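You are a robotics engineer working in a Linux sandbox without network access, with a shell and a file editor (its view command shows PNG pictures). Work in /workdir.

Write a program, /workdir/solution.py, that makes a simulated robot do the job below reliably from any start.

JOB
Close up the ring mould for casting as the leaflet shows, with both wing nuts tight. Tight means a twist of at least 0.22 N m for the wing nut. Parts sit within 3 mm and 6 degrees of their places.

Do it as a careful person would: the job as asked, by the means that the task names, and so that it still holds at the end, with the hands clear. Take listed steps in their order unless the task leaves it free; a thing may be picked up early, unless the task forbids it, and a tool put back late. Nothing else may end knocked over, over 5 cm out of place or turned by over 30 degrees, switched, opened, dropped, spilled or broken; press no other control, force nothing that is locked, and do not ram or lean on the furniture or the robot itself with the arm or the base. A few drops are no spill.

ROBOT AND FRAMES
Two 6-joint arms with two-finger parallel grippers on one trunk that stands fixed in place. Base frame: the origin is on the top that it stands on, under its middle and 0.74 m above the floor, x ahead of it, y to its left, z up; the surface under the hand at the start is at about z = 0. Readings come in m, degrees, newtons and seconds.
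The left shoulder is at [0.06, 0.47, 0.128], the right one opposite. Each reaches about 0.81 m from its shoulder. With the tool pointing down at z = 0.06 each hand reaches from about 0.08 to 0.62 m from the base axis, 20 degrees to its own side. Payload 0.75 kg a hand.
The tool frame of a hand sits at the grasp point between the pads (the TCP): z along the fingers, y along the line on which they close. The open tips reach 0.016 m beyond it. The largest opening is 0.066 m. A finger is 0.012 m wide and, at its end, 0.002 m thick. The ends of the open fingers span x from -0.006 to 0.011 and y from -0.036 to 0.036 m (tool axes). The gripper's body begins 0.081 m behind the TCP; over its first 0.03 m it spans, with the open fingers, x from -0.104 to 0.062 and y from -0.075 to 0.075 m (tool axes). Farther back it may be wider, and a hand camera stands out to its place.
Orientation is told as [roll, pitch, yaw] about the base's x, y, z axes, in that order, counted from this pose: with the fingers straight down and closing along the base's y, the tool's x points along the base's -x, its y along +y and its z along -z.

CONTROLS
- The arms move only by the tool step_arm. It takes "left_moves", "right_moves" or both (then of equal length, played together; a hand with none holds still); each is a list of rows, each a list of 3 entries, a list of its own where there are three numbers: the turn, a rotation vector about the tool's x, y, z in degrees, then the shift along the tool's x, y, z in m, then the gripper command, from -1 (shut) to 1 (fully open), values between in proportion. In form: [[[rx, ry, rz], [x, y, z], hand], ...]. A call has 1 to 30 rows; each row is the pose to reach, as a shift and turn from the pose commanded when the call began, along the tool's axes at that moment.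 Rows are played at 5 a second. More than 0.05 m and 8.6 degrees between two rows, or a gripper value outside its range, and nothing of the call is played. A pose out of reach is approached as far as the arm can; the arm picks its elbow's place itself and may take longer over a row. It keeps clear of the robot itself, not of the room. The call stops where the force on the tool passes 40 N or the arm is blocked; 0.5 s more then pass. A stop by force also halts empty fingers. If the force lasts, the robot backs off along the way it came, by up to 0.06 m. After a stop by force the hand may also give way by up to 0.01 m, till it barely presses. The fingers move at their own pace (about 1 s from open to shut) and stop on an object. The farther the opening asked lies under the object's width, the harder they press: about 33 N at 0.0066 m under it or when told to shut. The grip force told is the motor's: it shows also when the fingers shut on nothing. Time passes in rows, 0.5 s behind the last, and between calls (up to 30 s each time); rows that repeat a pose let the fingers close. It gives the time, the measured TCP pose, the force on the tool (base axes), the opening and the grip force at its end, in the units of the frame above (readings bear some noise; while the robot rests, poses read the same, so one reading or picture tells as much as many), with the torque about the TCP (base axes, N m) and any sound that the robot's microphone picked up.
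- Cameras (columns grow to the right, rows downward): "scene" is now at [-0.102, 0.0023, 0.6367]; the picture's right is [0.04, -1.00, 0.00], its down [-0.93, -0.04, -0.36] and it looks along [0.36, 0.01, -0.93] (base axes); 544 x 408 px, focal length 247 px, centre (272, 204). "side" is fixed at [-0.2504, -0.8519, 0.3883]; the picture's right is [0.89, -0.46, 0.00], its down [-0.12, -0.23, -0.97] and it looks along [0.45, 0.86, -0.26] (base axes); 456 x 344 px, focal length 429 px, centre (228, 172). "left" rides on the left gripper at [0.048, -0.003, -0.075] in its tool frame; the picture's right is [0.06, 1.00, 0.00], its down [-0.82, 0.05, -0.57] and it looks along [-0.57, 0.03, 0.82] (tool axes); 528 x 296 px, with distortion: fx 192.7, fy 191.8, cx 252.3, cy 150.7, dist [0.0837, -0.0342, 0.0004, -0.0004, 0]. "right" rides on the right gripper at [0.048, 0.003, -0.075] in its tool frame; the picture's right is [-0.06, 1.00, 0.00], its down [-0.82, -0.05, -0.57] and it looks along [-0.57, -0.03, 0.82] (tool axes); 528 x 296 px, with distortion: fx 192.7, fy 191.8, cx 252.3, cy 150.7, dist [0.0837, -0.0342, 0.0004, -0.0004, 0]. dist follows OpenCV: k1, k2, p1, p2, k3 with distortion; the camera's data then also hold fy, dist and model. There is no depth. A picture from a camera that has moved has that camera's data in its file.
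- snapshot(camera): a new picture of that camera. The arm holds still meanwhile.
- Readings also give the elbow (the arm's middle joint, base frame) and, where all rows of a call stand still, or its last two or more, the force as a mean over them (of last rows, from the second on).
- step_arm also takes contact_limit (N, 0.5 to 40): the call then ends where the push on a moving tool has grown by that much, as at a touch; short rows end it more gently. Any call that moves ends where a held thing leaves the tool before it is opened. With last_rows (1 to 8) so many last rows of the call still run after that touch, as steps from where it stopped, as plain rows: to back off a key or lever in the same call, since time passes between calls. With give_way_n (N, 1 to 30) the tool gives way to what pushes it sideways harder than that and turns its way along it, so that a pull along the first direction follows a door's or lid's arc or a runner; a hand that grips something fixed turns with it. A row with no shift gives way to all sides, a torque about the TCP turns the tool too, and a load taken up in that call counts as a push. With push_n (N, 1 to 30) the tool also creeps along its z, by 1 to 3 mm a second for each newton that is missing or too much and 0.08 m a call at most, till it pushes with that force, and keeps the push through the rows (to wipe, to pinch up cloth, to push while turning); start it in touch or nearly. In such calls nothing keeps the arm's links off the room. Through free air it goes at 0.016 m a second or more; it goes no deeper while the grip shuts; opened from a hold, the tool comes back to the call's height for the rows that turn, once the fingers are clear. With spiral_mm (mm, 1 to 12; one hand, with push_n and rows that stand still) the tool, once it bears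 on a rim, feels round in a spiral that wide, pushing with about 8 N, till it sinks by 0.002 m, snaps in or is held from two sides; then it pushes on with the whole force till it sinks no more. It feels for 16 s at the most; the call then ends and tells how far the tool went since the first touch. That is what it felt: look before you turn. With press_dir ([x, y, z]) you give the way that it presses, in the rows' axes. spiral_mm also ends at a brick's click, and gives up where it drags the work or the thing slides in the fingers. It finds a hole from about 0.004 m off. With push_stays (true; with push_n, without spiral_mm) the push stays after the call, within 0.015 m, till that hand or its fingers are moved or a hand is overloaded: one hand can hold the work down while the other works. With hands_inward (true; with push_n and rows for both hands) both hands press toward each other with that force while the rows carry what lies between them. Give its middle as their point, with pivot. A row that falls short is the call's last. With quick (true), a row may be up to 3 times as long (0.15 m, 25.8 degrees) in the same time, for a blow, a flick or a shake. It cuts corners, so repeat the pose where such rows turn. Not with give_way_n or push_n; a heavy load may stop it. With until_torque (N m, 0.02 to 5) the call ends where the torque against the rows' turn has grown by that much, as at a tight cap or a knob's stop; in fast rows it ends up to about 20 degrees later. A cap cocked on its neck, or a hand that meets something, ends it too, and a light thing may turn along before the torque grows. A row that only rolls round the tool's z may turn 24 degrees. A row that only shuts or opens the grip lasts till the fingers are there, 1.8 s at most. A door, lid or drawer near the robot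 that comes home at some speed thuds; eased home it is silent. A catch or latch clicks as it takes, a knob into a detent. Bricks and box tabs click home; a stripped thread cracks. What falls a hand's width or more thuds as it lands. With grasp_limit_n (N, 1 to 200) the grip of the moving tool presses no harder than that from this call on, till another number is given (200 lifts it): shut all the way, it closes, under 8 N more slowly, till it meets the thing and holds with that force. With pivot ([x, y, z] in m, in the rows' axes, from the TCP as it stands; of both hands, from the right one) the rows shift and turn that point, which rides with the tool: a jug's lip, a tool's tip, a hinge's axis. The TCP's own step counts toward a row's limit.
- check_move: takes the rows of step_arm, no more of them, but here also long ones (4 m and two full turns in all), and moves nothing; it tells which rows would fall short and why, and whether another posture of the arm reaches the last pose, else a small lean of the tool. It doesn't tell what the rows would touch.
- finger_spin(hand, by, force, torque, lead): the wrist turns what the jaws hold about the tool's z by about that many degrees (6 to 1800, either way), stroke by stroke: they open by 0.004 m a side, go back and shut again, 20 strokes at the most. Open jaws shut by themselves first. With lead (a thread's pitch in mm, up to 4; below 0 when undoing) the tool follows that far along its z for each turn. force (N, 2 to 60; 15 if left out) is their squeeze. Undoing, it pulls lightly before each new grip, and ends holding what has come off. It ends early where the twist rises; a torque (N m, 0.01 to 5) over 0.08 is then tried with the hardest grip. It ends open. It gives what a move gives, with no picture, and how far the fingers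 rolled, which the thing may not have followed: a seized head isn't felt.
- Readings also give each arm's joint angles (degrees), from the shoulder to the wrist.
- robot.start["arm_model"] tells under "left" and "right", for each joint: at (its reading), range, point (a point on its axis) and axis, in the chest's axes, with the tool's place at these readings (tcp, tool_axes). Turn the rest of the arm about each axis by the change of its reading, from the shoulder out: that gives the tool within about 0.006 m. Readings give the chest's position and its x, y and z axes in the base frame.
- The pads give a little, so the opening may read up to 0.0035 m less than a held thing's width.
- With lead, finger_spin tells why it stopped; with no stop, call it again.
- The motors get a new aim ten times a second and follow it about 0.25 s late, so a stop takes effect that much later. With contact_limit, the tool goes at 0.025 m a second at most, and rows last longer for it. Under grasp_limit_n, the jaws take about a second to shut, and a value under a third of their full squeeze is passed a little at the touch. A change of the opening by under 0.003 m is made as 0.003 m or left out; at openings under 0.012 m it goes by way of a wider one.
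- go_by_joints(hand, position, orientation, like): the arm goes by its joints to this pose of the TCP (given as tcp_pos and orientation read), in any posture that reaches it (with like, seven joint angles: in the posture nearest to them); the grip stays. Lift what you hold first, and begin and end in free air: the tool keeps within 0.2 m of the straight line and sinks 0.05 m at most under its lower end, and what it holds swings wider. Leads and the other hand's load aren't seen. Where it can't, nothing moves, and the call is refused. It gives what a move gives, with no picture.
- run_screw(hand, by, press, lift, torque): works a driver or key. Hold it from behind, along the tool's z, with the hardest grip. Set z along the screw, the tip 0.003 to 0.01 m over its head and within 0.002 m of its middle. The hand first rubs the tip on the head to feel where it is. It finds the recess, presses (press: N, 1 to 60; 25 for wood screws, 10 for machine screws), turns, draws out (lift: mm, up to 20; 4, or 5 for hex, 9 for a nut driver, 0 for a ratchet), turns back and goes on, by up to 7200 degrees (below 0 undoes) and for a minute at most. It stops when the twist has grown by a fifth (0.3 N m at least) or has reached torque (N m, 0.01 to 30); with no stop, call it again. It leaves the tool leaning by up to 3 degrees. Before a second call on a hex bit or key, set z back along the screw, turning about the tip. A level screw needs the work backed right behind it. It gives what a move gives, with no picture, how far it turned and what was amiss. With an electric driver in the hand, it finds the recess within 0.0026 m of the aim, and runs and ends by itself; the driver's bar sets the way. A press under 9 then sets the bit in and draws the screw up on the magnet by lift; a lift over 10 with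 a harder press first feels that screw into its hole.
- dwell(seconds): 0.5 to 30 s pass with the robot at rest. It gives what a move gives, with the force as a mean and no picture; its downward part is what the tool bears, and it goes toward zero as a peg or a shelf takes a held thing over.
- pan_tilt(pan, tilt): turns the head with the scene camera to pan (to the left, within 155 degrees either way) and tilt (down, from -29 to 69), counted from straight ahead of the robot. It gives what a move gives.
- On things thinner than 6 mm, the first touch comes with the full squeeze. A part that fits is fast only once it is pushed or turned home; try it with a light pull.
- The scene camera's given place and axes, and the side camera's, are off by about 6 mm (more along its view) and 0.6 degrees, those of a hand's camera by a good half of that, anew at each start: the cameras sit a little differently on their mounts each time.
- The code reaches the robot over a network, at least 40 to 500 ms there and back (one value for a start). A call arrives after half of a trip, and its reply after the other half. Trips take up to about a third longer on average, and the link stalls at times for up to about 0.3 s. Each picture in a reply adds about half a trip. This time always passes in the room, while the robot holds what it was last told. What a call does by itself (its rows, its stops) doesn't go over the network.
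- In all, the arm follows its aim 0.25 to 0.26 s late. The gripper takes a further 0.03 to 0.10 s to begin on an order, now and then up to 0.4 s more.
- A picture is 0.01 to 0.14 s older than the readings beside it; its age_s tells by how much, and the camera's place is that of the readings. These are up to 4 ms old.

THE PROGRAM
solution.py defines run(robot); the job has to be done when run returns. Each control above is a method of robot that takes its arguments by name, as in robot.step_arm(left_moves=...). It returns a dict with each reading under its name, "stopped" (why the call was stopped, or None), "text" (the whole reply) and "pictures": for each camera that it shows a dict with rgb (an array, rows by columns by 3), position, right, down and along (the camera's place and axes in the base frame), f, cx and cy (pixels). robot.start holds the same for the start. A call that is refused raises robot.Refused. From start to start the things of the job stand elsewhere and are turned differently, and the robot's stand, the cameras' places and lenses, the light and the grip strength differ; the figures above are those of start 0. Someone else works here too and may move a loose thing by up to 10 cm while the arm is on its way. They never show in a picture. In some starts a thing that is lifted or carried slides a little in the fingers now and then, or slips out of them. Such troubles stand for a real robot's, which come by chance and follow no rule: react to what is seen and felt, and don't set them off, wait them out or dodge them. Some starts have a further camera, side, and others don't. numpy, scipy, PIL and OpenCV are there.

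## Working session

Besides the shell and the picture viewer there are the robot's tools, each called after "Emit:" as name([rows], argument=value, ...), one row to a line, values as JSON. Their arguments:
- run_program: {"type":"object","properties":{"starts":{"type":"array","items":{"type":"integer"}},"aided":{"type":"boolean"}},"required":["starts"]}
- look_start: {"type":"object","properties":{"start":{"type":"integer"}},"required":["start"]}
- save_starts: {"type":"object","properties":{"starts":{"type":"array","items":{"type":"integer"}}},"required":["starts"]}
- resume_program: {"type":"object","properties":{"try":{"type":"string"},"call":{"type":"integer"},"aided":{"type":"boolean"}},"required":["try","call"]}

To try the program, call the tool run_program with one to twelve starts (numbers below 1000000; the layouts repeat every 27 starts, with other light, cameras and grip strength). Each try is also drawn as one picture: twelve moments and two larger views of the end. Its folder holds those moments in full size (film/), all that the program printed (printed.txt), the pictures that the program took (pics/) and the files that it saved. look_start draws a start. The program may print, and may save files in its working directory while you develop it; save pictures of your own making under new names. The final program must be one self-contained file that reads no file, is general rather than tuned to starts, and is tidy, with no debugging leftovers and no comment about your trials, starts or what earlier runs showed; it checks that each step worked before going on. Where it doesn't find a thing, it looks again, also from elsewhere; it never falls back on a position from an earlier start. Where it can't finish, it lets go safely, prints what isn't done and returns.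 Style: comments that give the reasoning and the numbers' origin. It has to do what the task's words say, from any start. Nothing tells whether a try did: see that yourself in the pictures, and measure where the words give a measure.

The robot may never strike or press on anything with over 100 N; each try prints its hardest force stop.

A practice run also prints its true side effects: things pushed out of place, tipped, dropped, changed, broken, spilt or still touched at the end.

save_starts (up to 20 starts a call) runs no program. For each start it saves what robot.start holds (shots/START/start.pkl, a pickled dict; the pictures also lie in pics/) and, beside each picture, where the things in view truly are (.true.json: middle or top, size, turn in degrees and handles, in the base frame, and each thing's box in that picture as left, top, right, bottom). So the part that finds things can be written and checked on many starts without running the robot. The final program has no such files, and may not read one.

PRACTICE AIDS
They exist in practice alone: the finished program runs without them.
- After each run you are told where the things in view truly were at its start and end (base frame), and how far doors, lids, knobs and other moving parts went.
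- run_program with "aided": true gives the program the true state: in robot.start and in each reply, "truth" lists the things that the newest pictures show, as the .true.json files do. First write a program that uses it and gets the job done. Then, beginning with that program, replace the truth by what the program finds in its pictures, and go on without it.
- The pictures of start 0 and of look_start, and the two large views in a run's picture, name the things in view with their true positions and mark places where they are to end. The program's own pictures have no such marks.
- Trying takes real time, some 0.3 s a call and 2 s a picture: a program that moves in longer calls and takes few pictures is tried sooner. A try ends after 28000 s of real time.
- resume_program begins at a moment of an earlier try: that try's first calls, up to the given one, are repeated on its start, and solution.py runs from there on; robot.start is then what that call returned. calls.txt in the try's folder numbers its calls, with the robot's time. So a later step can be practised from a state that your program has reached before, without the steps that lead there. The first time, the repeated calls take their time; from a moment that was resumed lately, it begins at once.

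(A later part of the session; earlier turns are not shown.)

```bash
cd /workdir; cat src/00_head.py src/10_geometry.py src/20_parts.py
```

```text
"""Close up the ring mould."""

import itertools
from typing import NamedTuple

import cv2
import numpy as np
from numpy.linalg import norm
from scipy.linalg import block_diag
from scipy.ndimage import distance_transform_edt, gaussian_filter1d
from scipy.spatial.transform import Rotation


# ---------------------------------------------------------------- rigid poses
# A pose is a 4 x 4 matrix. Lengths are in m; angles are in degrees unless they belong to a
# twist (rotation vector and shift, six numbers) or to a vector of joint angles.

MM = 1e-3
X, Y, Z = np.eye(3)
FINGERS_DOWN = np.diag([-1.0, 1.0, -1.0])  # the tool's axes at orientation [0, 0, 0]


def pose(place=(0, 0, 0), axes=None):
    out = np.eye(4)
    out[:3, 3] = place
    if axes is not None:
        out[:3, :3] = axes
    return out


def shift(x=0.0, y=0.0, z=0.0):
    return pose((x, y, z))


def turn(axis, degrees):
    return pose(axes=cv2.Rodrigues(np.asarray(axis, float) * np.radians(degrees))[0])


def inverse(frame):
    return pose(-frame[:3, :3].T @ frame[:3, 3], frame[:3, :3].T)


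def from_twist(twist):
    return pose(twist[3:], cv2.Rodrigues(np.array(twist[:3], float))[0])


def to_twist(frame):
    return np.r_[Rotation.from_matrix(frame[:3, :3]).as_rotvec(), frame[:3, 3]]


def adjoint(frame):
    """The matrix that carries a twist from this frame's axes and origin to its parent's."""
    axes = frame[:3, :3]
    return np.block([[axes, np.zeros((3, 3))], [np.cross(frame[:3, 3], axes.T).T, axes]])


def gap_between(start, end):
    """The turn and the shift that lead from one pose to another, in the base's axes."""
    return np.r_[Rotation.from_matrix(end[:3, :3] @ start[:3, :3].T).as_rotvec(), end[:3, 3] - start[:3, 3]]


def nudged(frame, twist):
    """The pose turned about its own origin and shifted, both in the base's axes."""
    return pose(frame[:3, 3] + twist[3:], from_twist(twist)[:3, :3] @ frame[:3, :3])


def carry(frame, points):
    return np.asarray(points, float) @ frame[:3, :3].T + frame[:3, 3]


def squared_up(axes):
    u, _, vt = np.linalg.svd(axes)
    return u @ vt


def hand_pose(place, yaw=0.0, pitch=0.0, roll=0.0):
    """A tool pose, leaning about its own y and x before it is yawed."""
    return pose(place, Rotation.from_euler("xyz", [roll, pitch, yaw], degrees=True).as_matrix() @ FINGERS_DOWN)


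def heading(frame):
    return np.degrees(np.arctan2(frame[1, 0], frame[0, 0]))


def angle_between(a, b):
    return np.degrees(np.arctan2(norm(np.cross(a, b)), np.dot(a, b)))


def wrapped(degrees, period=360.0):
    return (degrees + period / 2) % period - period / 2


def lattice(*axes):
    return np.stack(np.meshgrid(*axes, indexing="ij"), -1).reshape(-1, len(axes))


def around(reach, step):
    count = int(round(reach / step))
    return np.arange(-count, count + 1) * step


# ---------------------------------------------------------------- solids and their edges
# Every thing is a few boxes and cylinders. They tell which edges a camera can see, which pixels
# the thing covers and how far the hand is from it. An edge sample is a point and a direction.


def line(start, end, count, margin=0.08):
    start, end = np.asarray(start, float), np.asarray(end, float)
    along = np.linspace(margin, 1 - margin, count)[:, None]
    return np.c_[start + (end - start) * along, np.tile((end - start) / norm(end - start), (count, 1))]


def circle(x, y, z, radius, count=20):
    """Edge samples of a level circle, given in mm."""
    a = np.arange(count) * 2 * np.pi / count
    return np.c_[(x + radius * np.cos(a)) * MM, (y + radius * np.sin(a)) * MM, np.full(count, z * MM),
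                 -np.sin(a), np.cos(a), np.zeros(count)]


def rectangle(x, y, z, length, width, step=4.0):
    """Edge samples of a level rectangle, given in mm."""
    corners = np.array([(x + a * length / 2, y + b * width / 2, z) for a, b in ((-1, -1), (1, -1), (1, 1), (-1, 1))])
    return np.vstack([line(a * MM, b * MM, max(3, int(norm(b - a) / step)))
                      for a, b in zip(corners, np.roll(corners, -1, 0))])


def carry_edges(frame, edges):
    return np.c_[carry(frame, edges[:, :3]), edges[:, 3:] @ frame[:3, :3].T]


class Solid:
    """A box, or a cylinder along its z, by its middle's pose and its half sizes."""

    def __init__(self, frame, half, is_round):
        self.frame, self.half, self.is_round = frame, np.asarray(half, float), is_round

    def moved(self, frame):
        return Solid(frame @ self.frame, self.half, self.is_round)

    def local(self, points):
        return (points - self.frame[:3, 3]) @ self.frame[:3, :3]

    def distance(self, points):
        """Signed distance of points from the surface."""
        p = np.abs(self.local(points))
        if self.is_round:
            out = np.stack([np.hypot(p[..., 0], p[..., 1]) - self.half[0], p[..., 2] - self.half[2]], -1)
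        else:
            out = p - self.half
        return norm(np.maximum(out, 0), axis=-1) + np.minimum(out.max(-1), 0)

    def hides(self, points, eye, grow=-0.25 * MM):
        """Whether the solid, grown a little, lies between the eye and each point."""
        start = self.local(eye)
        way = self.local(points) - start
        way = np.where(np.abs(way) < 1e-9, 1e-9, way)
        half = self.half + grow
        low, high = (-half - start) / way, (half - start) / way
        enter, leave = np.minimum(low, high).max(1), np.maximum(low, high).min(1)
        if self.is_round:
            a, b = (way[:, :2] ** 2).sum(1), way[:, :2] @ start[:2]
            root = np.sqrt(np.maximum(b * b - a * (start[:2] @ start[:2] - half[0] ** 2), 0))
            enter, leave = np.maximum(enter, (-b - root) / a), np.minimum(leave, (-b + root) / a)
        return np.maximum(enter, 0) < np.minimum(leave, 1)

    def flanks(self, eye, count=6):
        """The upright edges: a box's four corners, or a cylinder's two outlines as the eye sees them."""
        if self.is_round:
            x, y, _ = self.local(eye)
            spread = np.arccos(min(1.0, self.half[0] / max(np.hypot(x, y), 1e-9)))
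            feet = [self.half[0] * np.array([np.cos(a), np.sin(a)]) for a in np.arctan2(y, x) + [-spread, spread]]
        else:
            feet = lattice([-1, 1], [-1, 1]) * self.half[:2]
        return carry_edges(self.frame, np.vstack([line([*f, -self.half[2]], [*f, self.half[2]], count, 0.15)
                                                  for f in feet]))


def block(x, y, length, width, bottom, top):
    """An upright box, given in mm."""
    return Solid(pose(np.array([x, y, (bottom + top) / 2]) * MM), np.array([length, width, top - bottom]) * MM / 2, False)


def rod(x, y, radius, bottom, top):
    """An upright cylinder, given in mm."""
    return Solid(pose(np.array([x, y, (bottom + top) / 2]) * MM), np.array([radius, radius, (top - bottom) / 2]) * MM, True)


def limb(start, end, radius):
    """A cylinder between two points, longer by its radius at either end."""
    way = (end - start) / norm(end - start)
    axes = Rotation.align_vectors([way], [Z])[0].as_matrix()
    return Solid(pose((start + end) / 2, axes), [radius, radius, norm(end - start) / 2 + radius], True)


def skin(solids, step):
    """Points spread over the solids' surfaces."""
    clouds = []
    for solid in solids:
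        points = lattice(*[np.linspace(-1, 1, int(2 * half / step) + 2) for half in solid.half])
        points = points[np.abs(points).max(1) == 1]
        if solid.is_round:
            points[:, :2] *= (np.abs(points[:, :2]).max(1) / np.maximum(np.hypot(*points[:, :2].T), 1e-9))[:, None]
        clouds.append(carry(solid.frame, points * solid.half))
    return np.vstack(clouds)


class Shape:
    """Solids, the sharp edges on them, and those solids whose flanks show as edges too."""

    def __init__(self, solids, edges, flanked=()):
        self.solids, self.edges, self.flanked = list(solids), np.vstack(edges), list(flanked)

    def moved(self, frame):
        return Shape([s.moved(frame) for s in self.solids], [carry_edges(frame, self.edges)],
                     [s.moved(frame) for s in self.flanked])

    def __add__(self, other):
        return Shape(self.solids + other.solids, [self.edges, other.edges], self.flanked + other.flanked)

    def seen_from(self, eye):
        edges = np.vstack([self.edges] + [s.flanks(eye) for s in self.flanked])
        for solid in self.solids:
            edges = edges[~solid.hides(edges[:, :3], eye)]
        return edges


# ---------------------------------------------------------------- the parts
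# Sizes in mm, measured from close pictures. A part's frame lies in the middle of its foot, z up.
# The mould's frame lies in the middle of the lower half's top face, y along its length.

MOULD_TOP = 24 * MM  # above the table
PLATE = 13 * MM  # the upper half's thickness
DOWEL_HOLES = [(37, 79), (-37, -79)]
POCKETS = [(x, y) for y in (35, -35) for x in (28, -28)]
STUDS = [(0, 79), (0, -79)]

LOWER_HALF = Shape(
    [block(0, 0, 106, 192, -24, -3), block(0, 0, 30, 250, -24, -12)] + [rod(x, y, 4, 0, 24.5) for x, y in STUDS],
    [rectangle(0, 0, 0, 106, 192, 5)] + [circle(x, y, 0, 4.9, 16) for x, y in DOWEL_HOLES]
    + [rectangle(x, y, -2.7, 16.5, 38.4) for x, y in POCKETS])

PAD = shift(2 * MM, 0, 13.5 * MM)  # the spot on the finger tips that grips, in the tool's frame


class Grip(NamedTuple):
    tool: np.ndarray  # in the part's frame
    width: float
    cost: float
    seats: bool  # whether the part can be fitted in this grip, or only be moved on the table


def grips(height, width, leans, spin=0, cost=0.0, seats=True, deeper=0.0):
    """Grips across the part at this height (mm), the hand leaning about the line on which it closes."""
    return [Grip(hand_pose((0, 0, height * MM), spin, lean) @ shift(z=deeper * MM) @ inverse(PAD), width * MM,
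                 cost + abs(lean) / 15, seats) for lean in leans]


def end_grips(length, spins=(90,)):
    """Grips from end to end of a part that has fallen over, for when it lies against a wall."""
    return [Grip(shift(z=length / 2 * MM) @ turn(Z, spin) @ turn(X, way) @ hand_pose((0, 0, 0)) @ inverse(PAD), length * MM, 7, False)
            for spin in spins for way in (90, -90)]


class Rest:
    """A way in which a thing lies on the table, and how it then looks.

    Flanks of metal mirror the mat; only what faces up shows its own colour. So `face` holds points
    on the thing as seen from above, and `surround` points just beside it and in its bore.
    """

    def __init__(self, shape, frame, period, bore):
        self.shape, self.frame = shape, frame
        solids = [solid.moved(frame) for solid in shape.solids]
        self.size = 2 * np.abs(skin(solids, 0.01)[:, :2]).max()
        cell = max(0.5 * MM, self.size / 90)
        points = skin(solids, 0.6 * cell)
        middle = int(self.size / 2 / cell) + 12
        tops = np.zeros((2 * middle + 1,) * 2)
        np.maximum.at(tops, tuple((np.round(points[:, :2] / cell).astype(int) + middle).T), points[:, 2] + 1e-6)
        spots = lattice(*[(np.arange(len(tops)) - middle) * cell] * 2)
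        covered = (tops > 0) & (norm(spots, axis=1) >= bore * MM).reshape(tops.shape)
        outside, nearest = distance_transform_edt(~covered, return_indices=True)
        spots = np.c_[spots, tops[tuple(nearest)].ravel()]
        low = spots[:, 2] < 0.07  # what is higher may be seen against the wall
        draw = np.random.default_rng(0).permutation
        self.face = draw(spots[low & (distance_transform_edt(covered).ravel() > 2.2)])[:90]
        self.surround = draw(spots[low & ((outside > 2.5) & (outside < 7)).ravel()])[:90]
        self.step = min(4 * cell, 0.01)  # of the search
        self.yaws = np.arange(0, period, 12 if self.size < 0.1 else 6) if period else [0]


def tipped(axis, middle, height):
    """The pose of a part that has fallen over about this axis, by its middle's height before and after (mm)."""
    return shift(z=height * MM) @ turn(axis, 90) @ shift(z=-middle * MM)


class Kind:
    """A sort of thing: its shape and looks, the turns that leave it as it was, and the ways to grip it."""

    def __init__(self, name, count, tone, shape, height, period, two_ended=False, bore=0, fallen=(), profile=(), ways=()):
        self.name, self.count, self.tone, self.shape, self.height = name, count, tone, shape, height * MM
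        self.is_round = period == 0
        step = max(solid.half.max() for solid in shape.solids) / 4
        self.skin = skin(shape.solids, step)
        self.pith = skin([Solid(s.frame, np.maximum(s.half - 3 * MM, 0.5 * MM), s.is_round) for s in shape.solids], step)
        self.spins = np.array([turn(Z, angle) for angle in range(0, 360, period or 15)])
        self.likes = np.vstack([self.spins, shift(z=self.height) @ turn(X, 180) @ self.spins]) if two_ended else self.spins
        self.rests = [Rest(shape, np.eye(4), period, bore)]
        on_its_side = Shape(shape.solids, [shape.edges, *profile], shape.flanked)  # more edges may show then
        self.rests += [Rest(on_its_side, frame, 180 if two_ended else 360, 0) for frame in fallen]
        self.grips = sorted(ways, key=lambda grip: grip.cost)


LEANS = (0, -15, 15, -25, 25, -33, 33, -40, 40, -48, 48, -55, 55)
ACROSS = (-70, 70, -90, 90)  # for a part that lies on its side, to move it where it can be taken by its end
PIN = Kind("dowel pin", 2, "light",
           Shape([rod(0, 0, 5, 0.5, 31.5)], [circle(0, 0, z, 3.6, 20) for z in (0, 32)], [rod(0, 0, 5, 2, 30)]),
           32, 0, two_ended=True, fallen=[tipped(Y, 16, 5)], ways=grips(18, 10, LEANS) + grips(16, 10, ACROSS, seats=False) + end_grips(32))
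CORE = Kind("slot core", 4, "warm",
            Shape([block(0, 0, 15, 37, 0.5, 28.5)], [rectangle(0, 0, z, 13.3, 35.2, 3) for z in (0, 29)],
                  [block(0, 0, 16, 38, 2, 27)]),
            29, 180, two_ended=True, fallen=[tipped(Y, 14.5, 8), tipped(X, 14.5, 19)],
            ways=grips(18, 16, LEANS, 90) + grips(18, 38, LEANS, 0, 1.5)
            + grips(14.5, 16, ACROSS, 90, seats=False) + grips(14.5, 38, ACROSS, seats=False)
            + end_grips(29, (90, 70, 110, 0, -20, 20)))
UPPER_HALF = Kind("upper half", 1, "light", Shape(
    [block(0, 0, 106, 192, 0, 13), rod(0, 0, 18, 0, 34)],
    [rectangle(0, 0, 13, 106, 192, 5), circle(0, 0, 34, 18), circle(0, 0, 34, 8.4)]
    + [circle(x, y, 13, 5.25, 12) for x, y in DOWEL_HOLES] + [circle(x, y, 13, 4.5, 12) for x, y in STUDS]
    + [rectangle(x, y, 13, 16.8, 38.8) for x, y in POCKETS]),
    34, 180, ways=[grip for spin in (90, 0, 45, 135) for grip in grips(19, 36, [0], spin, abs(spin - 90) / 90)])
BUSH = Kind("pouring bush", 1, "dark",
            Shape([rod(0, 0, 16, 13, 40), rod(0, 0, 8, 0, 13)],
                  [circle(0, 0, 40, 16, 24), circle(0, 0, 40, 13.3, 24), circle(0, 0, 13, 16, 24), circle(0, 0, 0, 8, 12)],
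                  [rod(0, 0, 16, 14, 40), rod(0, 0, 8, 0, 12)]),
            40, 0, fallen=[tipped(Y, 20, 16)], ways=grips(26, 32, LEANS) + grips(26, 32, ACROSS, seats=False) + end_grips(40))
WASHER = Kind("washer", 2, "dark",
              Shape([rod(0, 0, 12, 0, 5)], [circle(0, 0, z, r, n) for z in (0, 5) for r, n in ((12.1, 24), (4.5, 12))]),
              5, 0, two_ended=True, bore=5, ways=grips(3, 24, LEANS))
# Each wing is a round lobe on a web; the upper rim of the lobe shines.
WINGS = [shift(side * 14.2 * MM, 0, 14.7 * MM) @ turn(X, 90) for side in (1, -1)]
# Gripped square to the wings, the hub reads 1.2 mm wider and rolls off by an eighth of a half turn.
# So the fingers take it where it is narrowest, and on the side where they drive the wings when tightening.
HUB_FLATS = -22.5
ON_A_WING = 18  # a nut that has fallen over rolls so far, till one wing touches the table
TURNING = Grip(hand_pose((0, 0, 5 * MM), HUB_FLATS) @ shift(-0.5 * MM, 0, -PAD[2, 3]), 16 * MM, 0, True)
NUT = Kind("wing nut", 2, "light",
           Shape([rod(0, 0, 8, 0, 11), block(0, 0, 26, 3.8, 5, 11)] + [rod(0, 0, 6.3, -1.9, 1.9).moved(w) for w in WINGS],
                 [circle(0, 0, 11, 7.5), circle(0, 0, 11, 3.9, 12)]
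                 + [carry_edges(w, circle(0, 0, z, 6.3, 24)[3:10]) for w in WINGS for z in (-1.9, 1.9)]),
           21, 180, bore=3.5, fallen=[tipped(X, 10.5, 8) @ turn(Z, roll) for roll in (-ON_A_WING, ON_A_WING)],
           profile=[line(np.multiply(a, [x, y, 1]) * MM, np.multiply(b, [x, y, 1]) * MM, 6) for x in (1, -1) for y in (1, -1)
                    for a, b in (((9, 1.9, 1.5), (18.8, 1.9, 10.5)), ((6.3, 1.9, 10), (9, 1.9, 17.5)))] + [circle(0, 0, 0, 7.5)],
           ways=[TURNING] + grips(5, 16, LEANS[1:], HUB_FLATS, 1, seats=False) + grips(5, 16, LEANS, -HUB_FLATS, 1, seats=False)
           + grips(14, 41, LEANS, 90, 3, seats=False)
           + [grip for roll in (-ON_A_WING, ON_A_WING) for grip in grips(14.7, 39, (-55, 55), 90 + roll, 3, False, 3.5)])

# What has to stay where it is. The leaflet leans back on its stand.
HOLDER = Kind("dowel holder", 1, "warm", Shape([block(0, 0, 50, 170, 0, 16)], [rectangle(0, 0, 16, 50, 170)]), 16, 180)
INGOT = Kind("ingot", 2, "light", Shape([block(0, 0, 46, 176, 0, 32)], [rectangle(0, 0, 32, 38, 166)]), 32, 180)
SHEET = shift(-0.072) @ turn(Y, -62) @ shift(0.149)
LEAFLET = Kind("leaflet", 1, "light",
               Shape([block(0, 0, 298, 420, -6, 0).moved(SHEET)], [carry_edges(SHEET, rectangle(0, 0, 0, 298, 420, 12))]),
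               265, 360)
LEAFLET.rests[0].yaws = around(45, 3)  # it faces the robot


PARTS = [UPPER_HALF, CORE, BUSH, NUT, WASHER, PIN]  # the large ones first
OTHERS = [LEAFLET, HOLDER, INGOT]


class Thing:
    """Something that has been seen: its pose, which of its kind's rests that is, and how sure (0 to 1) it is."""

    def __init__(self, kind, frame, rest=None, mark=1.0):
        self.kind, self.frame, self.rest, self.mark = kind, frame, rest or kind.rests[0], mark

    @property
    def solids(self):
        return [solid.moved(self.frame) for solid in self.kind.shape.solids]

    @property
    def middle(self):
        return carry(self.frame, Z * self.kind.height / 2)

    @property
    def spot(self):
        """The frame on the table in which it has its rest."""
        return self.frame @ inverse(self.rest.frame)

    def is_much_like(self, other, reach=0.01):
        return other.rest is self.rest and norm(other.middle - self.middle) < reach

    def overlaps(self, other):
        if norm(self.middle - other.middle) > (self.rest.size + other.rest.size) * 0.7:
            return False
        return any(solid.distance(carry(a.frame, a.kind.pith)).min() < 0
                   for a, b in ((self, other), (other, self)) for solid in b.solids)


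def at_rest(kind, frame):
    """The thing that lies on the table in this pose."""
    things = [Thing(kind, frame @ like, rest) for rest in kind.rests for like in kind.likes]
    return max(things, key=lambda thing: thing.spot[2, 2])


def solids_of(things):
    return [solid for thing in things for solid in thing.solids]
```

```bash
cd /workdir; cat src/30_view.py src/40_chain.py src/45_hand.py
```

```text
# ---------------------------------------------------------------- pictures

TWIST_STEPS = [from_twist(row * 1e-5) for row in np.eye(6)]  # for numerical derivatives


class View:
    """A picture with its lens and the camera's pose (x right, y down, z along the view)."""

    def __init__(self, picture):
        self.rgb = picture["rgb"].astype(np.float32)
        self.height, self.width = self.rgb.shape[:2]
        self.camera = pose(picture["position"], squared_up(np.c_[picture["right"], picture["down"], picture["along"]]))
        self.focal = np.array([picture["f"], picture.get("fy", picture["f"])])
        self.centre = np.array([picture["cx"], picture["cy"]])
        self.bend = np.array(picture.get("dist", np.zeros(5)), float)
        self.blind = np.zeros((self.height, self.width), np.float32)  # 1 where the robot is in the way
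        self._evidence = {}

    def project(self, points):
        """Pixels of points in the camera's frame."""
        depth = np.maximum(points[..., 2], 1e-3)
        x, y = points[..., 0] / depth, points[..., 1] / depth
        r2 = np.minimum(x * x + y * y, 2.6)  # beyond the picture's corners the polynomial folds back
        k1, k2, p1, p2, _ = self.bend
        scale = 1 + k1 * r2 + k2 * r2 * r2
        return np.stack([x * scale + 2 * p1 * x * y + p2 * (r2 + 2 * x * x),
                         y * scale + 2 * p2 * x * y + p1 * (r2 + 2 * y * y)], -1) * self.focal + self.centre

    def pixels(self, points):
        """Pixels of points in the base frame."""
        return self.project(carry(inverse(self.camera), points))

    def on_level(self, pixels, height):
        """Where the rays of these pixels meet a level plane."""
        pixels = np.asarray(pixels, float).reshape(-1, 2)
        rays = np.c_[(pixels - self.centre) / self.focal, np.ones(len(pixels))]
        for _ in range(10):
            rays[:, :2] += (pixels - self.project(rays)) / self.focal
        rays = rays @ self.camera[:3, :3].T
        return self.camera[:3, 3] + rays * ((height - self.camera[2, 3]) / rays[:, 2])[:, None]

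    def sample(self, pixels, image=None):
        """Interpolated values at an array (rows, columns, 2) of pixels."""
        return cv2.remap(self.rgb if image is None else image, pixels.astype(np.float32), None, cv2.INTER_LINEAR,
                         borderMode=cv2.BORDER_REPLICATE)

    def shows(self, pixels):
        """Whether the pixels lie in the picture and off the robot."""
        u, v = np.round(np.clip(pixels, -1e4, 1e4)).astype(int).T
        inside = (u > 2) & (u < self.width - 3) & (v > 2) & (v < self.height - 3)
        return (inside & (self.blind[np.clip(v, 0, self.height - 1), np.clip(u, 0, self.width - 1)] < 0.5)).T

    def evidence(self, spread):
        """For eight directions, how clearly (0 to 1) such an edge passes within `spread` pixels."""
        if spread not in self._evidence:
            smooth = cv2.GaussianBlur(self.rgb, (0, 0), 0.8)
            gx, gy = cv2.Sobel(smooth, -1, 1, 0) / 8, cv2.Sobel(smooth, -1, 0, 1) / 8
            xx, xy, yy = (gx * gx).sum(2), (gx * gy).sum(2), (gy * gy).sum(2)
            maps = []
            for a in np.arange(8) * np.pi / 8:
                c, s = np.cos(a), np.sin(a)
                across = np.sqrt(np.maximum(c * c * xx + 2 * c * s * xy + s * s * yy, 0))
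                along = np.sqrt(np.maximum(s * s * xx - 2 * c * s * xy + c * c * yy, 0))
                # The grain gives about 1.5 grey levels a pixel; a faint true edge about 6.
                slope = np.maximum(across - 1.5 * along - 1.5, 0)
                strength = (slope / (slope + 6)).astype(np.float32)
                if spread:
                    disc = cv2.getStructuringElement(cv2.MORPH_ELLIPSE, (2 * spread + 1,) * 2)
                    strength = cv2.GaussianBlur(cv2.dilate(strength, disc), (0, 0), spread / 2)
                maps.append(strength)
            self._evidence[spread] = np.array(maps, np.float16)
        return self._evidence[spread]

    def rate(self, frames, edges, spread=0, par=0.3):
        """How well the edges fit the picture at each of these poses in the camera's frame.

        Hidden samples count as `par`, which is taken off, so that they are neither gain nor loss.
        """
        marks = []
        for chunk in np.array_split(np.asarray(frames), 1 + len(frames) * len(edges) // 300000):
            turned = chunk[:, :3, :3].transpose(0, 2, 1)
            points, ways = edges[:, :3] @ turned + chunk[:, None, :3, 3], edges[:, 3:] @ turned
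            pixels = self.project(points)
            flat = ways[..., :2] * points[..., 2:] - points[..., :2] * ways[..., 2:]
            direction = np.round(np.arctan2(flat[..., 0], -flat[..., 1]) * 8 / np.pi).astype(int) % 8
            u = np.clip(np.round(pixels[..., 0]), 0, self.width - 1).astype(int)
            v = np.clip(np.round(pixels[..., 1]), 0, self.height - 1).astype(int)
            shown = self.shows(pixels) & (points[..., 2] > 0.02)
            marks.append(((self.evidence(spread)[direction, v, u].astype(float) - par) * shown).mean(1))
        return np.concatenate(marks)

    def trace(self, frame, edges, reach):
        """Looks across each edge sample, up to `reach` pixels, for the nearest clear step in colour.

        Returns the samples' points that found one, the steps' pixels and the directions across.
        """
        points = carry(frame, edges[:, :3])
        pixels = self.project(points)
        shown = self.shows(pixels) & (points[:, 2] > 0.02)
        edges, pixels = edges[shown], pixels[shown]
        if not len(edges):
            return np.zeros((0, 3)), np.zeros((0, 2)), np.zeros((0, 2))
        along = self.project(carry(frame, edges[:, :3] + 1e-4 * edges[:, 3:])) - pixels
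        along /= norm(along, axis=1)[:, None] + 1e-12
        across = np.c_[along[:, 1], -along[:, 0]]
        steps = np.arange(-reach - 2, reach + 2.01, 0.5)
        path = pixels[:, None] + steps[None, :, None] * across[:, None]
        profile = sum(self.sample(path + k * along[:, None]) for k in (-1, 0, 1)) / 3
        slope = 2 * norm(gaussian_filter1d(profile, 1.4, axis=1, order=1, mode="nearest"), axis=2)
        middle = slope[:, 1:-1]
        is_peak = (middle >= slope[:, :-2]) & (middle > slope[:, 2:]) & (np.abs(steps[1:-1]) <= reach)
        merit = is_peak * np.sqrt(middle) * np.exp(-0.5 * (steps[1:-1] / reach) ** 2)
        rows, best = np.arange(len(edges)), merit.argmax(1) + 1
        before, top, after = slope[rows, best - 1], slope[rows, best], slope[rows, best + 1]
        offset = steps[best] + 0.25 * (before - after) / np.minimum(before - 2 * top + after, -1e-6)
        found = (merit.max(1) > 0) & (top > 4)
        return edges[found, :3], (pixels + offset[:, None] * across)[found], across[found]


def leeway(tilt, spin, side, lift):
    """Covariance of a twist that may be off so far: about x and y, about z (degrees), along x and y, along z (mm)."""
    return np.diag(np.r_[np.radians([tilt, tilt, spin]), np.array([side, side, lift]) * MM] ** 2)


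def refine(sights, start, prior, covariance, reaches=(4, 3, 2, 2)):
    """Fits a pose to the edges in one or more pictures, holding it near `prior` as firmly as `covariance` says.

    Each sight is (view, camera's pose, edge samples), the camera in the same frame as the pose.
    Returns the pose, the information that the pictures gave on it and the share of samples that agree.
    """
    frame, stiffness = start, np.linalg.inv(covariance)
    for reach in reaches:
        traced = [(view, inverse(camera), *view.trace(inverse(camera) @ frame, edges, reach))
                  for view, camera, edges in sights]

        def misses(trial):
            return np.concatenate([((view.project(carry(back @ trial, points)) - pixels) * across).sum(1)
                                   for view, back, points, pixels, across in traced])

        for _ in range(3):
            miss = misses(frame)
            slopes = np.stack([(misses(frame @ step) - miss) / 1e-5 for step in TWIST_STEPS], 1)
            # A true edge lies within about half a pixel; Cauchy weights drop the others.
            weight = 4 / (1 + (miss / max(reach / 4, 0.4)) ** 2)
            information = slopes.T @ (slopes * weight[:, None])
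            pull = slopes.T @ (weight * miss) + stiffness @ to_twist(inverse(prior) @ frame)
            frame = frame @ from_twist(-np.linalg.solve(information + stiffness, pull))
    shown = sum(view.shows(view.project(carry(inverse(camera) @ frame, edges[:, :3]))).sum()
                for view, camera, edges in sights)
    return frame, information, (np.abs(misses(frame)) < 0.7).sum() / max(shown, 12)


class Fit(NamedTuple):
    frame: np.ndarray
    information: np.ndarray
    share: float  # of the edge samples in view that lie on an edge of the picture
    mark: float  # see View.rate


def locate(view, camera, shape, prior, covariance, trials, spread=2, keep=3, hiders=()):
    """Finds a shape's pose in one picture: rates the trial poses, refines the best few and takes the best.

    `hiders` are other solids that may stand in the way, in the same frame as camera and poses.
    """
    def edges_at(frame):
        edges = shape.seen_from(carry(inverse(frame), camera[:3, 3]))
        for solid in hiders:
            edges = edges[~solid.hides(carry(frame, edges[:, :3]), camera[:3, 3], 1.5 * MM)]
        return edges

    trials, back, fits = np.asarray(trials), inverse(camera), []
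    probes = edges_at(prior)
    if len(probes) < 6:
        return Fit(prior, np.zeros((6, 6)), 0.0, -1.0)
    marks = view.rate(back @ trials, probes, spread)
    for _ in range(min(keep, len(trials))):
        best = trials[marks.argmax()]
        # The next trial has to differ from this one by some pixels.
        pixels = view.project(probes[::5, :3] @ (back @ trials)[:, :3, :3].transpose(0, 2, 1) + (back @ trials)[:, None, :3, 3])
        marks[norm(pixels - pixels[marks.argmax()], axis=2).mean(1) < 2 * spread] = -9
        edges = edges_at(best)
        if len(edges) >= 6:
            frame, information, share = refine([(view, camera, edges)], best, prior, covariance,
                                               (2 * spread, spread + 1, 2, 2))
            fits.append(Fit(frame, information, share, view.rate([back @ frame], edges)[0]))
    return max(fits, key=lambda fit: fit.mark, default=Fit(prior, np.zeros((6, 6)), 0.0, -1.0))


def trials_near(frame, covariance, count):
    """Poses drawn round this one, as far off as the covariance of its twist allows."""
    twists = np.random.default_rng(0).multivariate_normal(np.zeros(6), covariance, count, method="eigh")
    steps = np.tile(np.eye(4), (count, 1, 1))
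    steps[:, :3, :3], steps[:, :3, 3] = Rotation.from_rotvec(twists[:, :3]).as_matrix(), twists[:, 3:]
    steps[0] = np.eye(4)
    return frame @ steps


# ---------------------------------------------------------------- the arm's build


class Chain:
    """Six joints: azimuth, upper arm and elbow in one upright plane, then a wrist whose three axes meet.

    The angles are counted from the arm stretched out along x; the elbow is up and the wrist bends down.
    """

    AXES = np.array([Z, Y, Y, X, Y, X])
    TOOL = turn(Y, 90)  # from the last link, which points along its x, to the tool, which points along its z

    def __init__(self, model, chest):
        real = [0, 1, 3, 4, 5, 6]  # the model's third joint doesn't turn
        points = np.array(model["point"])[real] + chest
        tool = pose(np.add(model["tcp"], chest), squared_up(np.transpose(model["tool_axes"])))
        self.shoulder = points[1]
        self.upper, self.fore, self.hand = norm(np.diff([*points[[1, 2, 4]], tool[:3, 3]], axis=0), axis=1)
        angles = self.solve(tool)
        axes = [link[:3, :3] @ axis for link, axis in zip(self.links(angles), self.AXES)]
        sense = np.sign((axes * np.array(model["axis"])[real]).sum(1))
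        travel = np.radians(np.array(model["range"])[real] - np.array(model["at"])[real, None])
        self.low, self.high = np.sort(angles[:, None] + sense[:, None] * travel, axis=1).T
        self.low[[2, 4]] = np.radians(12)  # a straight elbow or wrist can't steer the tool

    def links(self, angles):
        """The frames of the six links, each at its joint, and of the tool."""
        frames = [pose(self.shoulder)]
        for axis, angle, length in zip(self.AXES, angles, (0, 0, self.upper, self.fore, 0, 0)):
            frames.append(frames[-1] @ from_twist(np.r_[axis * angle, length, 0, 0]))
        return frames[1:] + [frames[-1] @ shift(self.hand) @ self.TOOL]

    def tool(self, angles):
        return self.links(angles)[-1]

    def solve(self, tools):
        """The joint angles for a tool pose, or for an array of them; out of reach, the elbow is straight."""
        x, y, z = (tools[..., :3, 3] - self.hand * tools[..., :3, 2] - self.shoulder).T
        span = np.sqrt(x * x + y * y + z * z)
        azimuth = np.arctan2(y, x)
        elbow = np.arccos(np.clip((span ** 2 - self.upper ** 2 - self.fore ** 2) / (2 * self.upper * self.fore), -1, 1))
        upper = -np.arcsin(z / span) - np.arctan2(self.fore * np.sin(elbow), self.upper + self.fore * np.cos(elbow))
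        forearm = Rotation.from_euler("ZY", np.stack([azimuth, upper + elbow], -1))
        wrist = forearm.inv() * Rotation.from_matrix(tools[..., :3, :3] @ self.TOOL[:3, :3].T)
        return np.concatenate([np.stack([azimuth, upper, elbow], -1), wrist.as_euler("XYX")], -1)

    def room(self, angles):
        """How many degrees the joint nearest to its limit has left."""
        return np.degrees(np.minimum(angles - self.low, self.high - angles).min(-1))


# ---------------------------------------------------------------- the hand and its camera

WIDEST = 66 * MM
# From the tool to its camera, as the data sheet gives it: place, the picture's right, and its view.
MOUNTS = {"left": from_twist([-0.49015, -0.46196, 1.45945, 0.048, -0.00288, -0.0751]),
          "right": from_twist([-0.46916, -0.49799, 1.57445, 0.048, 0.00288, -0.0751])}
MOUNT_LEEWAY = leeway(0.25, 0.25, 2, 5)  # the cameras sit so far off, most of it along the view

# Corners of the finger at +y in the tool's frame (mm, y counted from half the opening), triangulated
# from the hand's pictures: its inner face from root to tip, then its back from tip to root.
FINGER = np.array([[-26.3, 6.8, -53.3], [-1.7, 0.1, 16.0], [5.8, 0.1, 16.0], [8.0, 1.1, 17.3], [20.2, 27.2, -43.4]])
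KNUCKLE = np.array([[8.4, 6.5, -41.9], [19.4, 8.05, -53.7]])
TIP = 16 * MM  # how far the finger tips reach beyond the TCP
PAD_X = 2 * MM  # the middle of the tips' width


def both_fingers(points, opening):
    return [(points * MM + Y * opening / 2) * [1, side, 1] for side in (1, -1)]


def finger_edges(opening):
    edges = []
    for (root, near, far, tip, back), knuckle in zip(both_fingers(FINGER, opening), both_fingers(KNUCKLE, opening)):
        edges += [line(far, near, 4, 0.25), line(near, root, 30, 0.04), line(tip, tip + 0.9 * (back - tip), 24, 0.04),
                  line(*knuckle, 8, 0.1)]
    return np.vstack(edges)


def finger_mask(view, mount, opening):
    """The pixels of a hand's picture that its own fingers cover."""
    mask = np.zeros((view.height, view.width), np.uint8)
    for corners, side in zip(both_fingers(FINGER, opening), (1, -1)):
        outline = view.project(carry(inverse(mount), corners))
        far = outline[-1] + (600 * side, -40)  # the finger's carriage fills the picture's lower corner
        cv2.fillPoly(mask, [np.round([*outline, far, (far[0], 900), (outline[0, 0], 900)]).astype(np.int32)], 1)
    return cv2.dilate(mask, np.ones((5, 5))).astype(np.float32)


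def fit_mount(view, side):
    """Where the camera truly sits, from its picture of the wide open fingers: pose, covariance and the fit's share."""
    edges, mount = finger_edges(WIDEST), MOUNTS[side]
    # The tool is fitted in the frame of the camera, so that the camera's leeway has to be carried over.
    across = adjoint(mount)
    covariance = across @ MOUNT_LEEWAY @ across.T
    trials = trials_near(inverse(mount), 2.5 * covariance, 3000)
    fit = locate(view, np.eye(4), Shape([], [edges]), inverse(mount), covariance, trials)
    back = adjoint(fit.frame)
    return inverse(fit.frame), back @ np.linalg.inv(fit.information / 4 + np.linalg.inv(covariance)) @ back.T, fit.share
```

```bash
cd /workdir; cat src/50_arm.py src/55_room.py
```

```text
# ---------------------------------------------------------------- one arm

SIGHTING_NOISE = leeway(0.12, 0.12, 0.25, 0.25)  # what is left between a calibrated arm and its pictures


class Arm:
    """An arm that learns where it truly is from its pictures of the mould.

    Its poses are true poses in the frame in which the mould was first seen. Its `angles` are those
    that the motors read. Its `flaws` are what lies between the two: an offset for each joint, a
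    twist of the arm's foot and a twist of the camera on its mount.
    """

    def __init__(self, robot, side):
        self.robot, self.side = robot, side
        self.chain = Chain(robot.start["arm_model"][side], robot.start["chest position"])
        self.mount, mount_doubt, _ = fit_mount(View(robot.start["pictures"][side]), side)
        self.flaws = np.zeros(18)
        # The spread of the joints' zeros as calibration shows it; the foot's takes in the scene camera's error.
        self.first_doubt = block_diag(np.diag(np.radians([1.2, 0.7, 0.7, 2.5, 2.5, 2.5]) ** 2),
                                      leeway(0.35, 1.0, 6, 1.5), mount_doubt)
        self.doubt = self.first_doubt
        self.sightings = []
        self.opening = WIDEST
        self.lag = np.zeros((6, 2))  # for each joint, how much more it sags and sticks than `trail` supposes
        self.lag_doubt = np.tile(np.diag(np.radians([0.2, 0.1]) ** 2), (6, 1, 1))
        self.note(robot.start)
        self.aim = self.aim_for(self.angles)

    # ---- where it is

    def note(self, reply):
        self.reply = reply
        roll, pitch, yaw = self.reads("orientation")
        self.angles = self.chain.solve(hand_pose(self.reads("tcp_pos"), yaw, pitch, roll))

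    def reads(self, name):
        return np.array(self.reply[f"{self.side}_{name}"])

    @property
    def width(self):
        return float(self.reads("grip_width"))

    def foot(self):
        return pose(self.chain.shoulder) @ from_twist(self.flaws[6:12])

    def links(self, angles):
        base = self.foot() @ pose(-self.chain.shoulder)
        return [base @ link for link in self.chain.links(angles + self.flaws[:6])]

    @property
    def tool(self):
        return self.links(self.angles)[-1]

    @property
    def lens(self):
        """From the tool to the camera."""
        return self.mount @ from_twist(self.flaws[12:])

    def solve(self, tools):
        return self.chain.solve(pose(self.chain.shoulder) @ inverse(self.foot()) @ tools) - self.flaws[:6]

    def slopes(self, angles, frame):
        """How the camera's twist, told in this frame, follows from the flaws."""
        *links, tool = self.links(angles)
        back = inverse(frame)
        joints = [adjoint(back @ link)[:, :3] @ axis for link, axis in zip(links, Chain.AXES)]
        return np.c_[np.transpose(joints), adjoint(back @ self.foot()), adjoint(back @ tool @ self.lens)]

    def doubt_at(self, view, frame):
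        """How far from its place a thing may seem to be in this picture, as the covariance of its twist."""
        slopes = self.slopes(view.angles, frame)
        return slopes @ self.doubt @ slopes.T + SIGHTING_NOISE

    def look(self):
        view = View(self.robot.snapshot(camera=self.side)["pictures"][self.side])
        view.angles = self.chain.solve(view.camera @ inverse(MOUNTS[self.side]))
        view.camera = self.links(view.angles)[-1] @ self.lens
        view.blind = finger_mask(view, self.lens, self.width)
        return view

    def learn(self, view, mould, fit):
        """Takes in that the mould, which is at `mould`, seemed to be at `fit`, and corrects the view's camera."""
        noise = np.linalg.inv(fit.information / 4 + 1e-3 * np.eye(6)) + SIGHTING_NOISE
        self.sightings.append((view.angles, inverse(view.camera) @ fit.frame, np.linalg.inv(noise)))
        for _ in range(3):
            information = np.linalg.inv(self.first_doubt)
            pull = information @ self.flaws
            for angles, seen, weight in self.sightings:
                miss = to_twist(inverse(mould) @ self.links(angles)[-1] @ self.lens @ seen)
                slopes = self.slopes(angles, mould)
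                information += slopes.T @ weight @ slopes
                pull += slopes.T @ weight @ miss
            self.doubt = np.linalg.inv(information)
            self.flaws -= self.doubt @ pull
        view.camera = self.links(view.angles)[-1] @ self.lens

    # ---- how it moves

    def trail(self, angles, sense):
        """By how much the joints rest beyond their command after turning in this sense (-1 to 1).

        Measured on slow ramps: the shoulder's sag and friction grow with the reach.
        """
        reach = self.chain.upper * np.cos(angles[1]) + self.chain.fore * np.cos(angles[1] + angles[2])
        sag = np.radians([0, 2.4 * reach, 0.4, 0, 0, 0]) + self.lag[:, 0]
        friction = np.radians([0.15, 0.22 + 1.1 * reach, 0.3, 0.15, 0.15, 0.2]) + self.lag[:, 1]
        return sag - friction * sense

    def aim_for(self, angles, sense=0):
        """The commanded pose that leaves the joints at these angles after turning in this sense."""
        return self.chain.tool(angles - self.trail(angles, sense))

    def way(self, start, end, stride):
        """Joint angles from start to end, the TCP evenly round the shoulder, outward and upward."""
        ends = np.array([self.chain.tool(start)[:3, 3], self.chain.tool(end)[:3, 3]]) - self.chain.shoulder
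        polar = np.c_[np.hypot(*ends[:, :2].T), np.arctan2(ends[:, 1], ends[:, 0]), ends[:, 2]]
        count = int(max(norm(ends[1] - ends[0]), 0.28 * np.abs(end - start).max()) / stride) + 1
        parts = np.arange(1, count + 1)[:, None] / count
        tools = np.array([self.chain.tool(angles) for angles in start + (end - start) * parts])
        radius, azimuth, height = (polar[0] + (polar[1] - polar[0]) * parts).T
        tools[:, :3, 3] = np.c_[radius * np.cos(azimuth), radius * np.sin(azimuth), height] + self.chain.shoulder
        return self.chain.solve(tools)

    def play(self, twists, **options):
        """One call of rows, as twists from the commanded pose. Returns why the robot stopped early, or None."""
        grip = 2 * self.opening / WIDEST - 1
        rows = [[np.degrees(twist[:3]).tolist(), twist[3:].tolist(), grip] for twist in twists]
        self.note(self.robot.step_arm(**{f"{self.side}_moves": rows}, **options))
        self.aim = self.aim_for(self.angles) if self.reply["stopped"] else self.aim @ from_twist(twists[-1])
        return self.reply["stopped"]

    def command(self, aims):
        """Leads the commanded pose through these poses, or till the robot stops."""
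        fine, last = [], self.aim
        for aim in aims:
            gap = gap_between(last, aim)
            count = int(max(norm(gap[3:]) / 0.048, np.degrees(norm(gap[:3])) / 8.4)) + 1  # a row's limits
            fine += [nudged(last, gap * k / count) for k in range(1, count + 1)]
            last = aim
        # Twenty rows turn by less than half a turn, so that their rotation vectors don't wrap.
        for chunk in np.array_split(fine, (len(fine) + 19) // 20):
            if self.play([to_twist(inverse(self.aim) @ aim) for aim in chunk]):
                return self.reply["stopped"]
        return None

    def follow(self, path, rest=2, free=True, drift=0.0):
        """Moves along these joint angles, with the command ahead by what the joints will trail.

        The joints count as turning by `drift` more in each row than they do.
        """
        senses = np.tanh((np.diff([self.angles, *path], axis=0) + drift) / np.radians(0.04))
        aims = [self.aim_for(angles, sense) for angles, sense in zip(path, senses)]
        travel = np.abs(path[-1] - self.angles)
        stopped = self.command(aims + aims[-1:] * rest)
        if free and not stopped:
            self.learn_lag(self.angles - path[-1], senses[-1], travel)
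        return stopped

    def learn_lag(self, misses, senses, travel):
        """A Kalman filter for each joint's sag and friction; the sag is known less well after a long way."""
        for joint in np.flatnonzero((np.abs(senses) > 0.7) & (np.abs(misses) < np.radians(1))):
            doubt, slope = self.lag_doubt[joint], np.array([1, -senses[joint]])
            doubt += np.diag([np.radians(0.05) ** 2 + (0.01 * min(travel[joint], 0.3)) ** 2, np.radians(0.03) ** 2])
            gain = doubt @ slope / (slope @ doubt @ slope + np.radians(0.1) ** 2)
            self.lag[joint] += gain * misses[joint]
            doubt -= np.outer(gain, slope @ doubt)

    def move(self, tool, stride=0.03, **options):
        return self.follow(self.way(self.angles, self.solve(tool), stride), **options)

    def sink(self, tool, free=True):
        """A small step down to this pose.

        No joint is turned back against a descent for the sake of a small error: crossing the
        shoulder's friction takes a centimetre of command and ends farther off than before.
        """
        goal = self.solve(tool)
        return self.follow([goal], 1, free, drift=goal - self.solve(shift(z=3 * MM) @ tool))

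    def roll(self, degrees, pace=23, **options):
        """Turns the last joint alone, clockwise as seen from behind the hand, at `pace` degrees a row."""
        count = int(np.ceil(abs(degrees) / pace))
        angles = np.radians(degrees) * np.r_[1:count + 1, count] / count
        return self.play([np.r_[0, 0, angle, 0, 0, 0] for angle in angles], **options)

    def set_opening(self, opening):
        self.opening = opening
        self.play(np.zeros((3, 6)))
        return self.width

    def take_aim(self):
        """Makes the commanded pose known again after a call that moved it by itself."""
        aim = self.aim_for(self.angles)
        orientation = Rotation.from_matrix(aim[:3, :3] @ FINGERS_DOWN).as_euler("xyz", degrees=True)
        self.note(self.robot.go_by_joints(hand=self.side, position=aim[:3, 3].tolist(), orientation=orientation.tolist(),
                                          like=self.reads("joint angles").tolist()))
        self.aim = aim


# ---------------------------------------------------------------- room to move

# The robot's own fixed parts, measured from the hands' pictures: the head's post, and the arms' feet.
POST = [rod(0, 0, 50, 0, 40), block(0, 0, 74, 74, 40, 53), rod(0, 0, 33, 53, 102),
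        rod(0, 0, 18, 0, 450).moved(shift(-0.003, 0, 0.1) @ turn(Y, -20))]
FEET = [solid for y in (470, -470) for solid in (rod(60, y, 102, 0, 12), rod(60, y, 72, 0, 150), block(-60, y, 100, 104, 0, 70))]
# The robot's own guard against meeting itself keeps the hand 15 to 35 mm farther from the feet.
GUARDED = [solid for y in (470, -470) for solid in (rod(60, y, 115, 0, 85), rod(60, y, 85, 0, 165))]

# The hand behind the fingers, in the tool's frame: rail, small camera, motor, big camera housing, wrist.
HAND_BODY = [block(-1, 0, 52, 156, -106, -62), block(42, 0, 36, 22, -92, -70), block(-8, 0, 62, 52, -140, -106),
             block(-80, 0, 70, 52, -148, -100), block(0, 0, 64, 64, -230, -140)]


def arm_solids(arm, with_hand):
    """The upper arm and the forearm as they stand now, and if asked for the hand."""
    _, shoulder, elbow, _, wrist, _, tool = arm.links(arm.angles)
    solids = [limb(shoulder[:3, 3], elbow[:3, 3], 0.05), limb(elbow[:3, 3], wrist[:3, 3], 0.05)]
    if with_hand:
        solids += [solid.moved(tool) for solid in HAND_BODY + [block(-2, 0, 50, 130, -62, 17)]]
    return solids


BODY_SKIN = skin(HAND_BODY, 0.02)


def hand_points(opening):
    """Points on the hand, in the tool's frame. Each finger is a wedge that grows from its tip to its root."""
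    points = []
    for back in (0, 3, 6, 10, 14, 19, 25, 32, 40, 50, 62, 74):
        grown = min(back, 62)
        for x in np.linspace(-2 - 0.36 * grown, 7 + 0.22 * grown, 3 + grown // 20):
            points += [(x, y, 16 - back) for y in (0.1 * grown, 1.5 + 0.43 * grown)]
    return np.vstack([*both_fingers(np.array(points), opening), BODY_SKIN])


def clearance(tools, points, solids, enough=0.03):
    """For each tool pose, how near the points that ride with it come to the solids."""
    clouds = points @ tools[:, :3, :3].transpose(0, 2, 1) + tools[:, None, :3, 3]
    low, high = clouds.min(1), clouds.max(1)
    gaps = np.full(len(tools), enough)
    for solid in solids:
        middle, reach = solid.frame[:3, 3], np.abs(solid.frame[:3, :3]) @ solid.half + enough
        near = ((low < middle + reach) & (high > middle - reach)).all(1)
        if near.any():
            gaps[near] = np.minimum(gaps[near], solid.distance(clouds[near]).min(1))
    return gaps


def lowest(tools, points):
    """For each tool pose, the height of the lowest point."""
    return (tools[:, 2, :3] @ points.T).min(1) + tools[:, 2, 3]


def route(arm, goal, points, solids):
    """Joint angles that lead through free air to the goal, or None.

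    The direct way comes first; then ways that draw the hand up and toward its shoulder at either end.
    """
    def drawn_in(tool, inward, up):
        out = (tool[:3, 3] - arm.chain.shoulder) * [1, 1, 0]
        return shift(*(up * Z - out / norm(out) * min(inward, max(norm(out) - 0.25, 0)))) @ tool

    start, solids = arm.tool, solids + GUARDED
    ends = np.array([start, goal])
    # 15 mm cover what the joints trail on the way; an end that has less sets the measure.
    wanted = min(0.015, clearance(ends, points, solids).min() - 2 * MM, lowest(ends, points).min() - 2 * MM)
    detours = [(0, 0), (0, 0.025), (0.03, 0.05), (0.09, 0.03), (0.09, 0.08), (0.18, 0.08), (0.28, 0.12)]
    for leave, arrive in sorted(itertools.product(detours, repeat=2), key=np.sum):
        stops = [drawn_in(tool, *detour) for tool, detour in ((start, leave), (goal, arrive)) if any(detour)]
        knots = [arm.angles, *arm.solve(np.array(stops + [goal]))]
        if arm.chain.room(np.array(knots[1:])).min() < 1:
            continue
        path = np.vstack([arm.way(a, b, 0.012) for a, b in zip(knots, knots[1:])])
        tools = np.array([arm.links(angles)[-1] for angles in path])
        if (arm.chain.room(path).min() > min(1, arm.chain.room(arm.angles) - 1)
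                and min(clearance(tools, points, solids).min(), lowest(tools, points).min()) > wanted):
            return np.vstack([arm.way(a, b, 0.03) for a, b in zip(knots, knots[1:])])
    return None


def comfort(arm, tools, backs, opening, solids):
    """How good each tool pose is to work at, with the way to it from a pose farther back; -inf if it won't do."""
    points, solids = hand_points(opening), solids + GUARDED
    # The tips may just touch the table, but not where one leads: the other would never get to the part.
    slant = np.abs(tools[:, 2, 1])
    usable = (lowest(tools, points) > (10 * slant - 0.8) * MM) & (lowest(tools, BODY_SKIN) > 8 * MM)
    room = np.minimum(arm.chain.room(arm.solve(tools)), arm.chain.room(arm.solve(backs)))
    usable &= room > 4
    marks = np.full(len(tools), -np.inf)
    if usable.any():
        tools, backs = tools[usable], backs[usable]
        stages = [tools * (1 - part) + backs * part for part in (0, 0.3, 0.65, 1)]
        gap = np.min([clearance(stage, points, solids) for stage in stages], 0) / MM
        body_gap = np.min([clearance(stage, BODY_SKIN, solids) for stage in stages[::3]], 0) / MM
        marks[usable] = np.where((gap > 1) & (body_gap > 4), -12 / np.maximum(gap, 1) - 40 / np.maximum(body_gap, 1)
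                                 - 15 / np.minimum(room[usable], 30) - 10 * slant[usable], -np.inf)
    return marks


def rolled_to(arm, tool, degrees):
    """The tool's pose, rolled about its own z till the last joint stands at this angle."""
    return tool @ turn(Z, degrees - np.degrees(arm.solve(tool)[5]))
```

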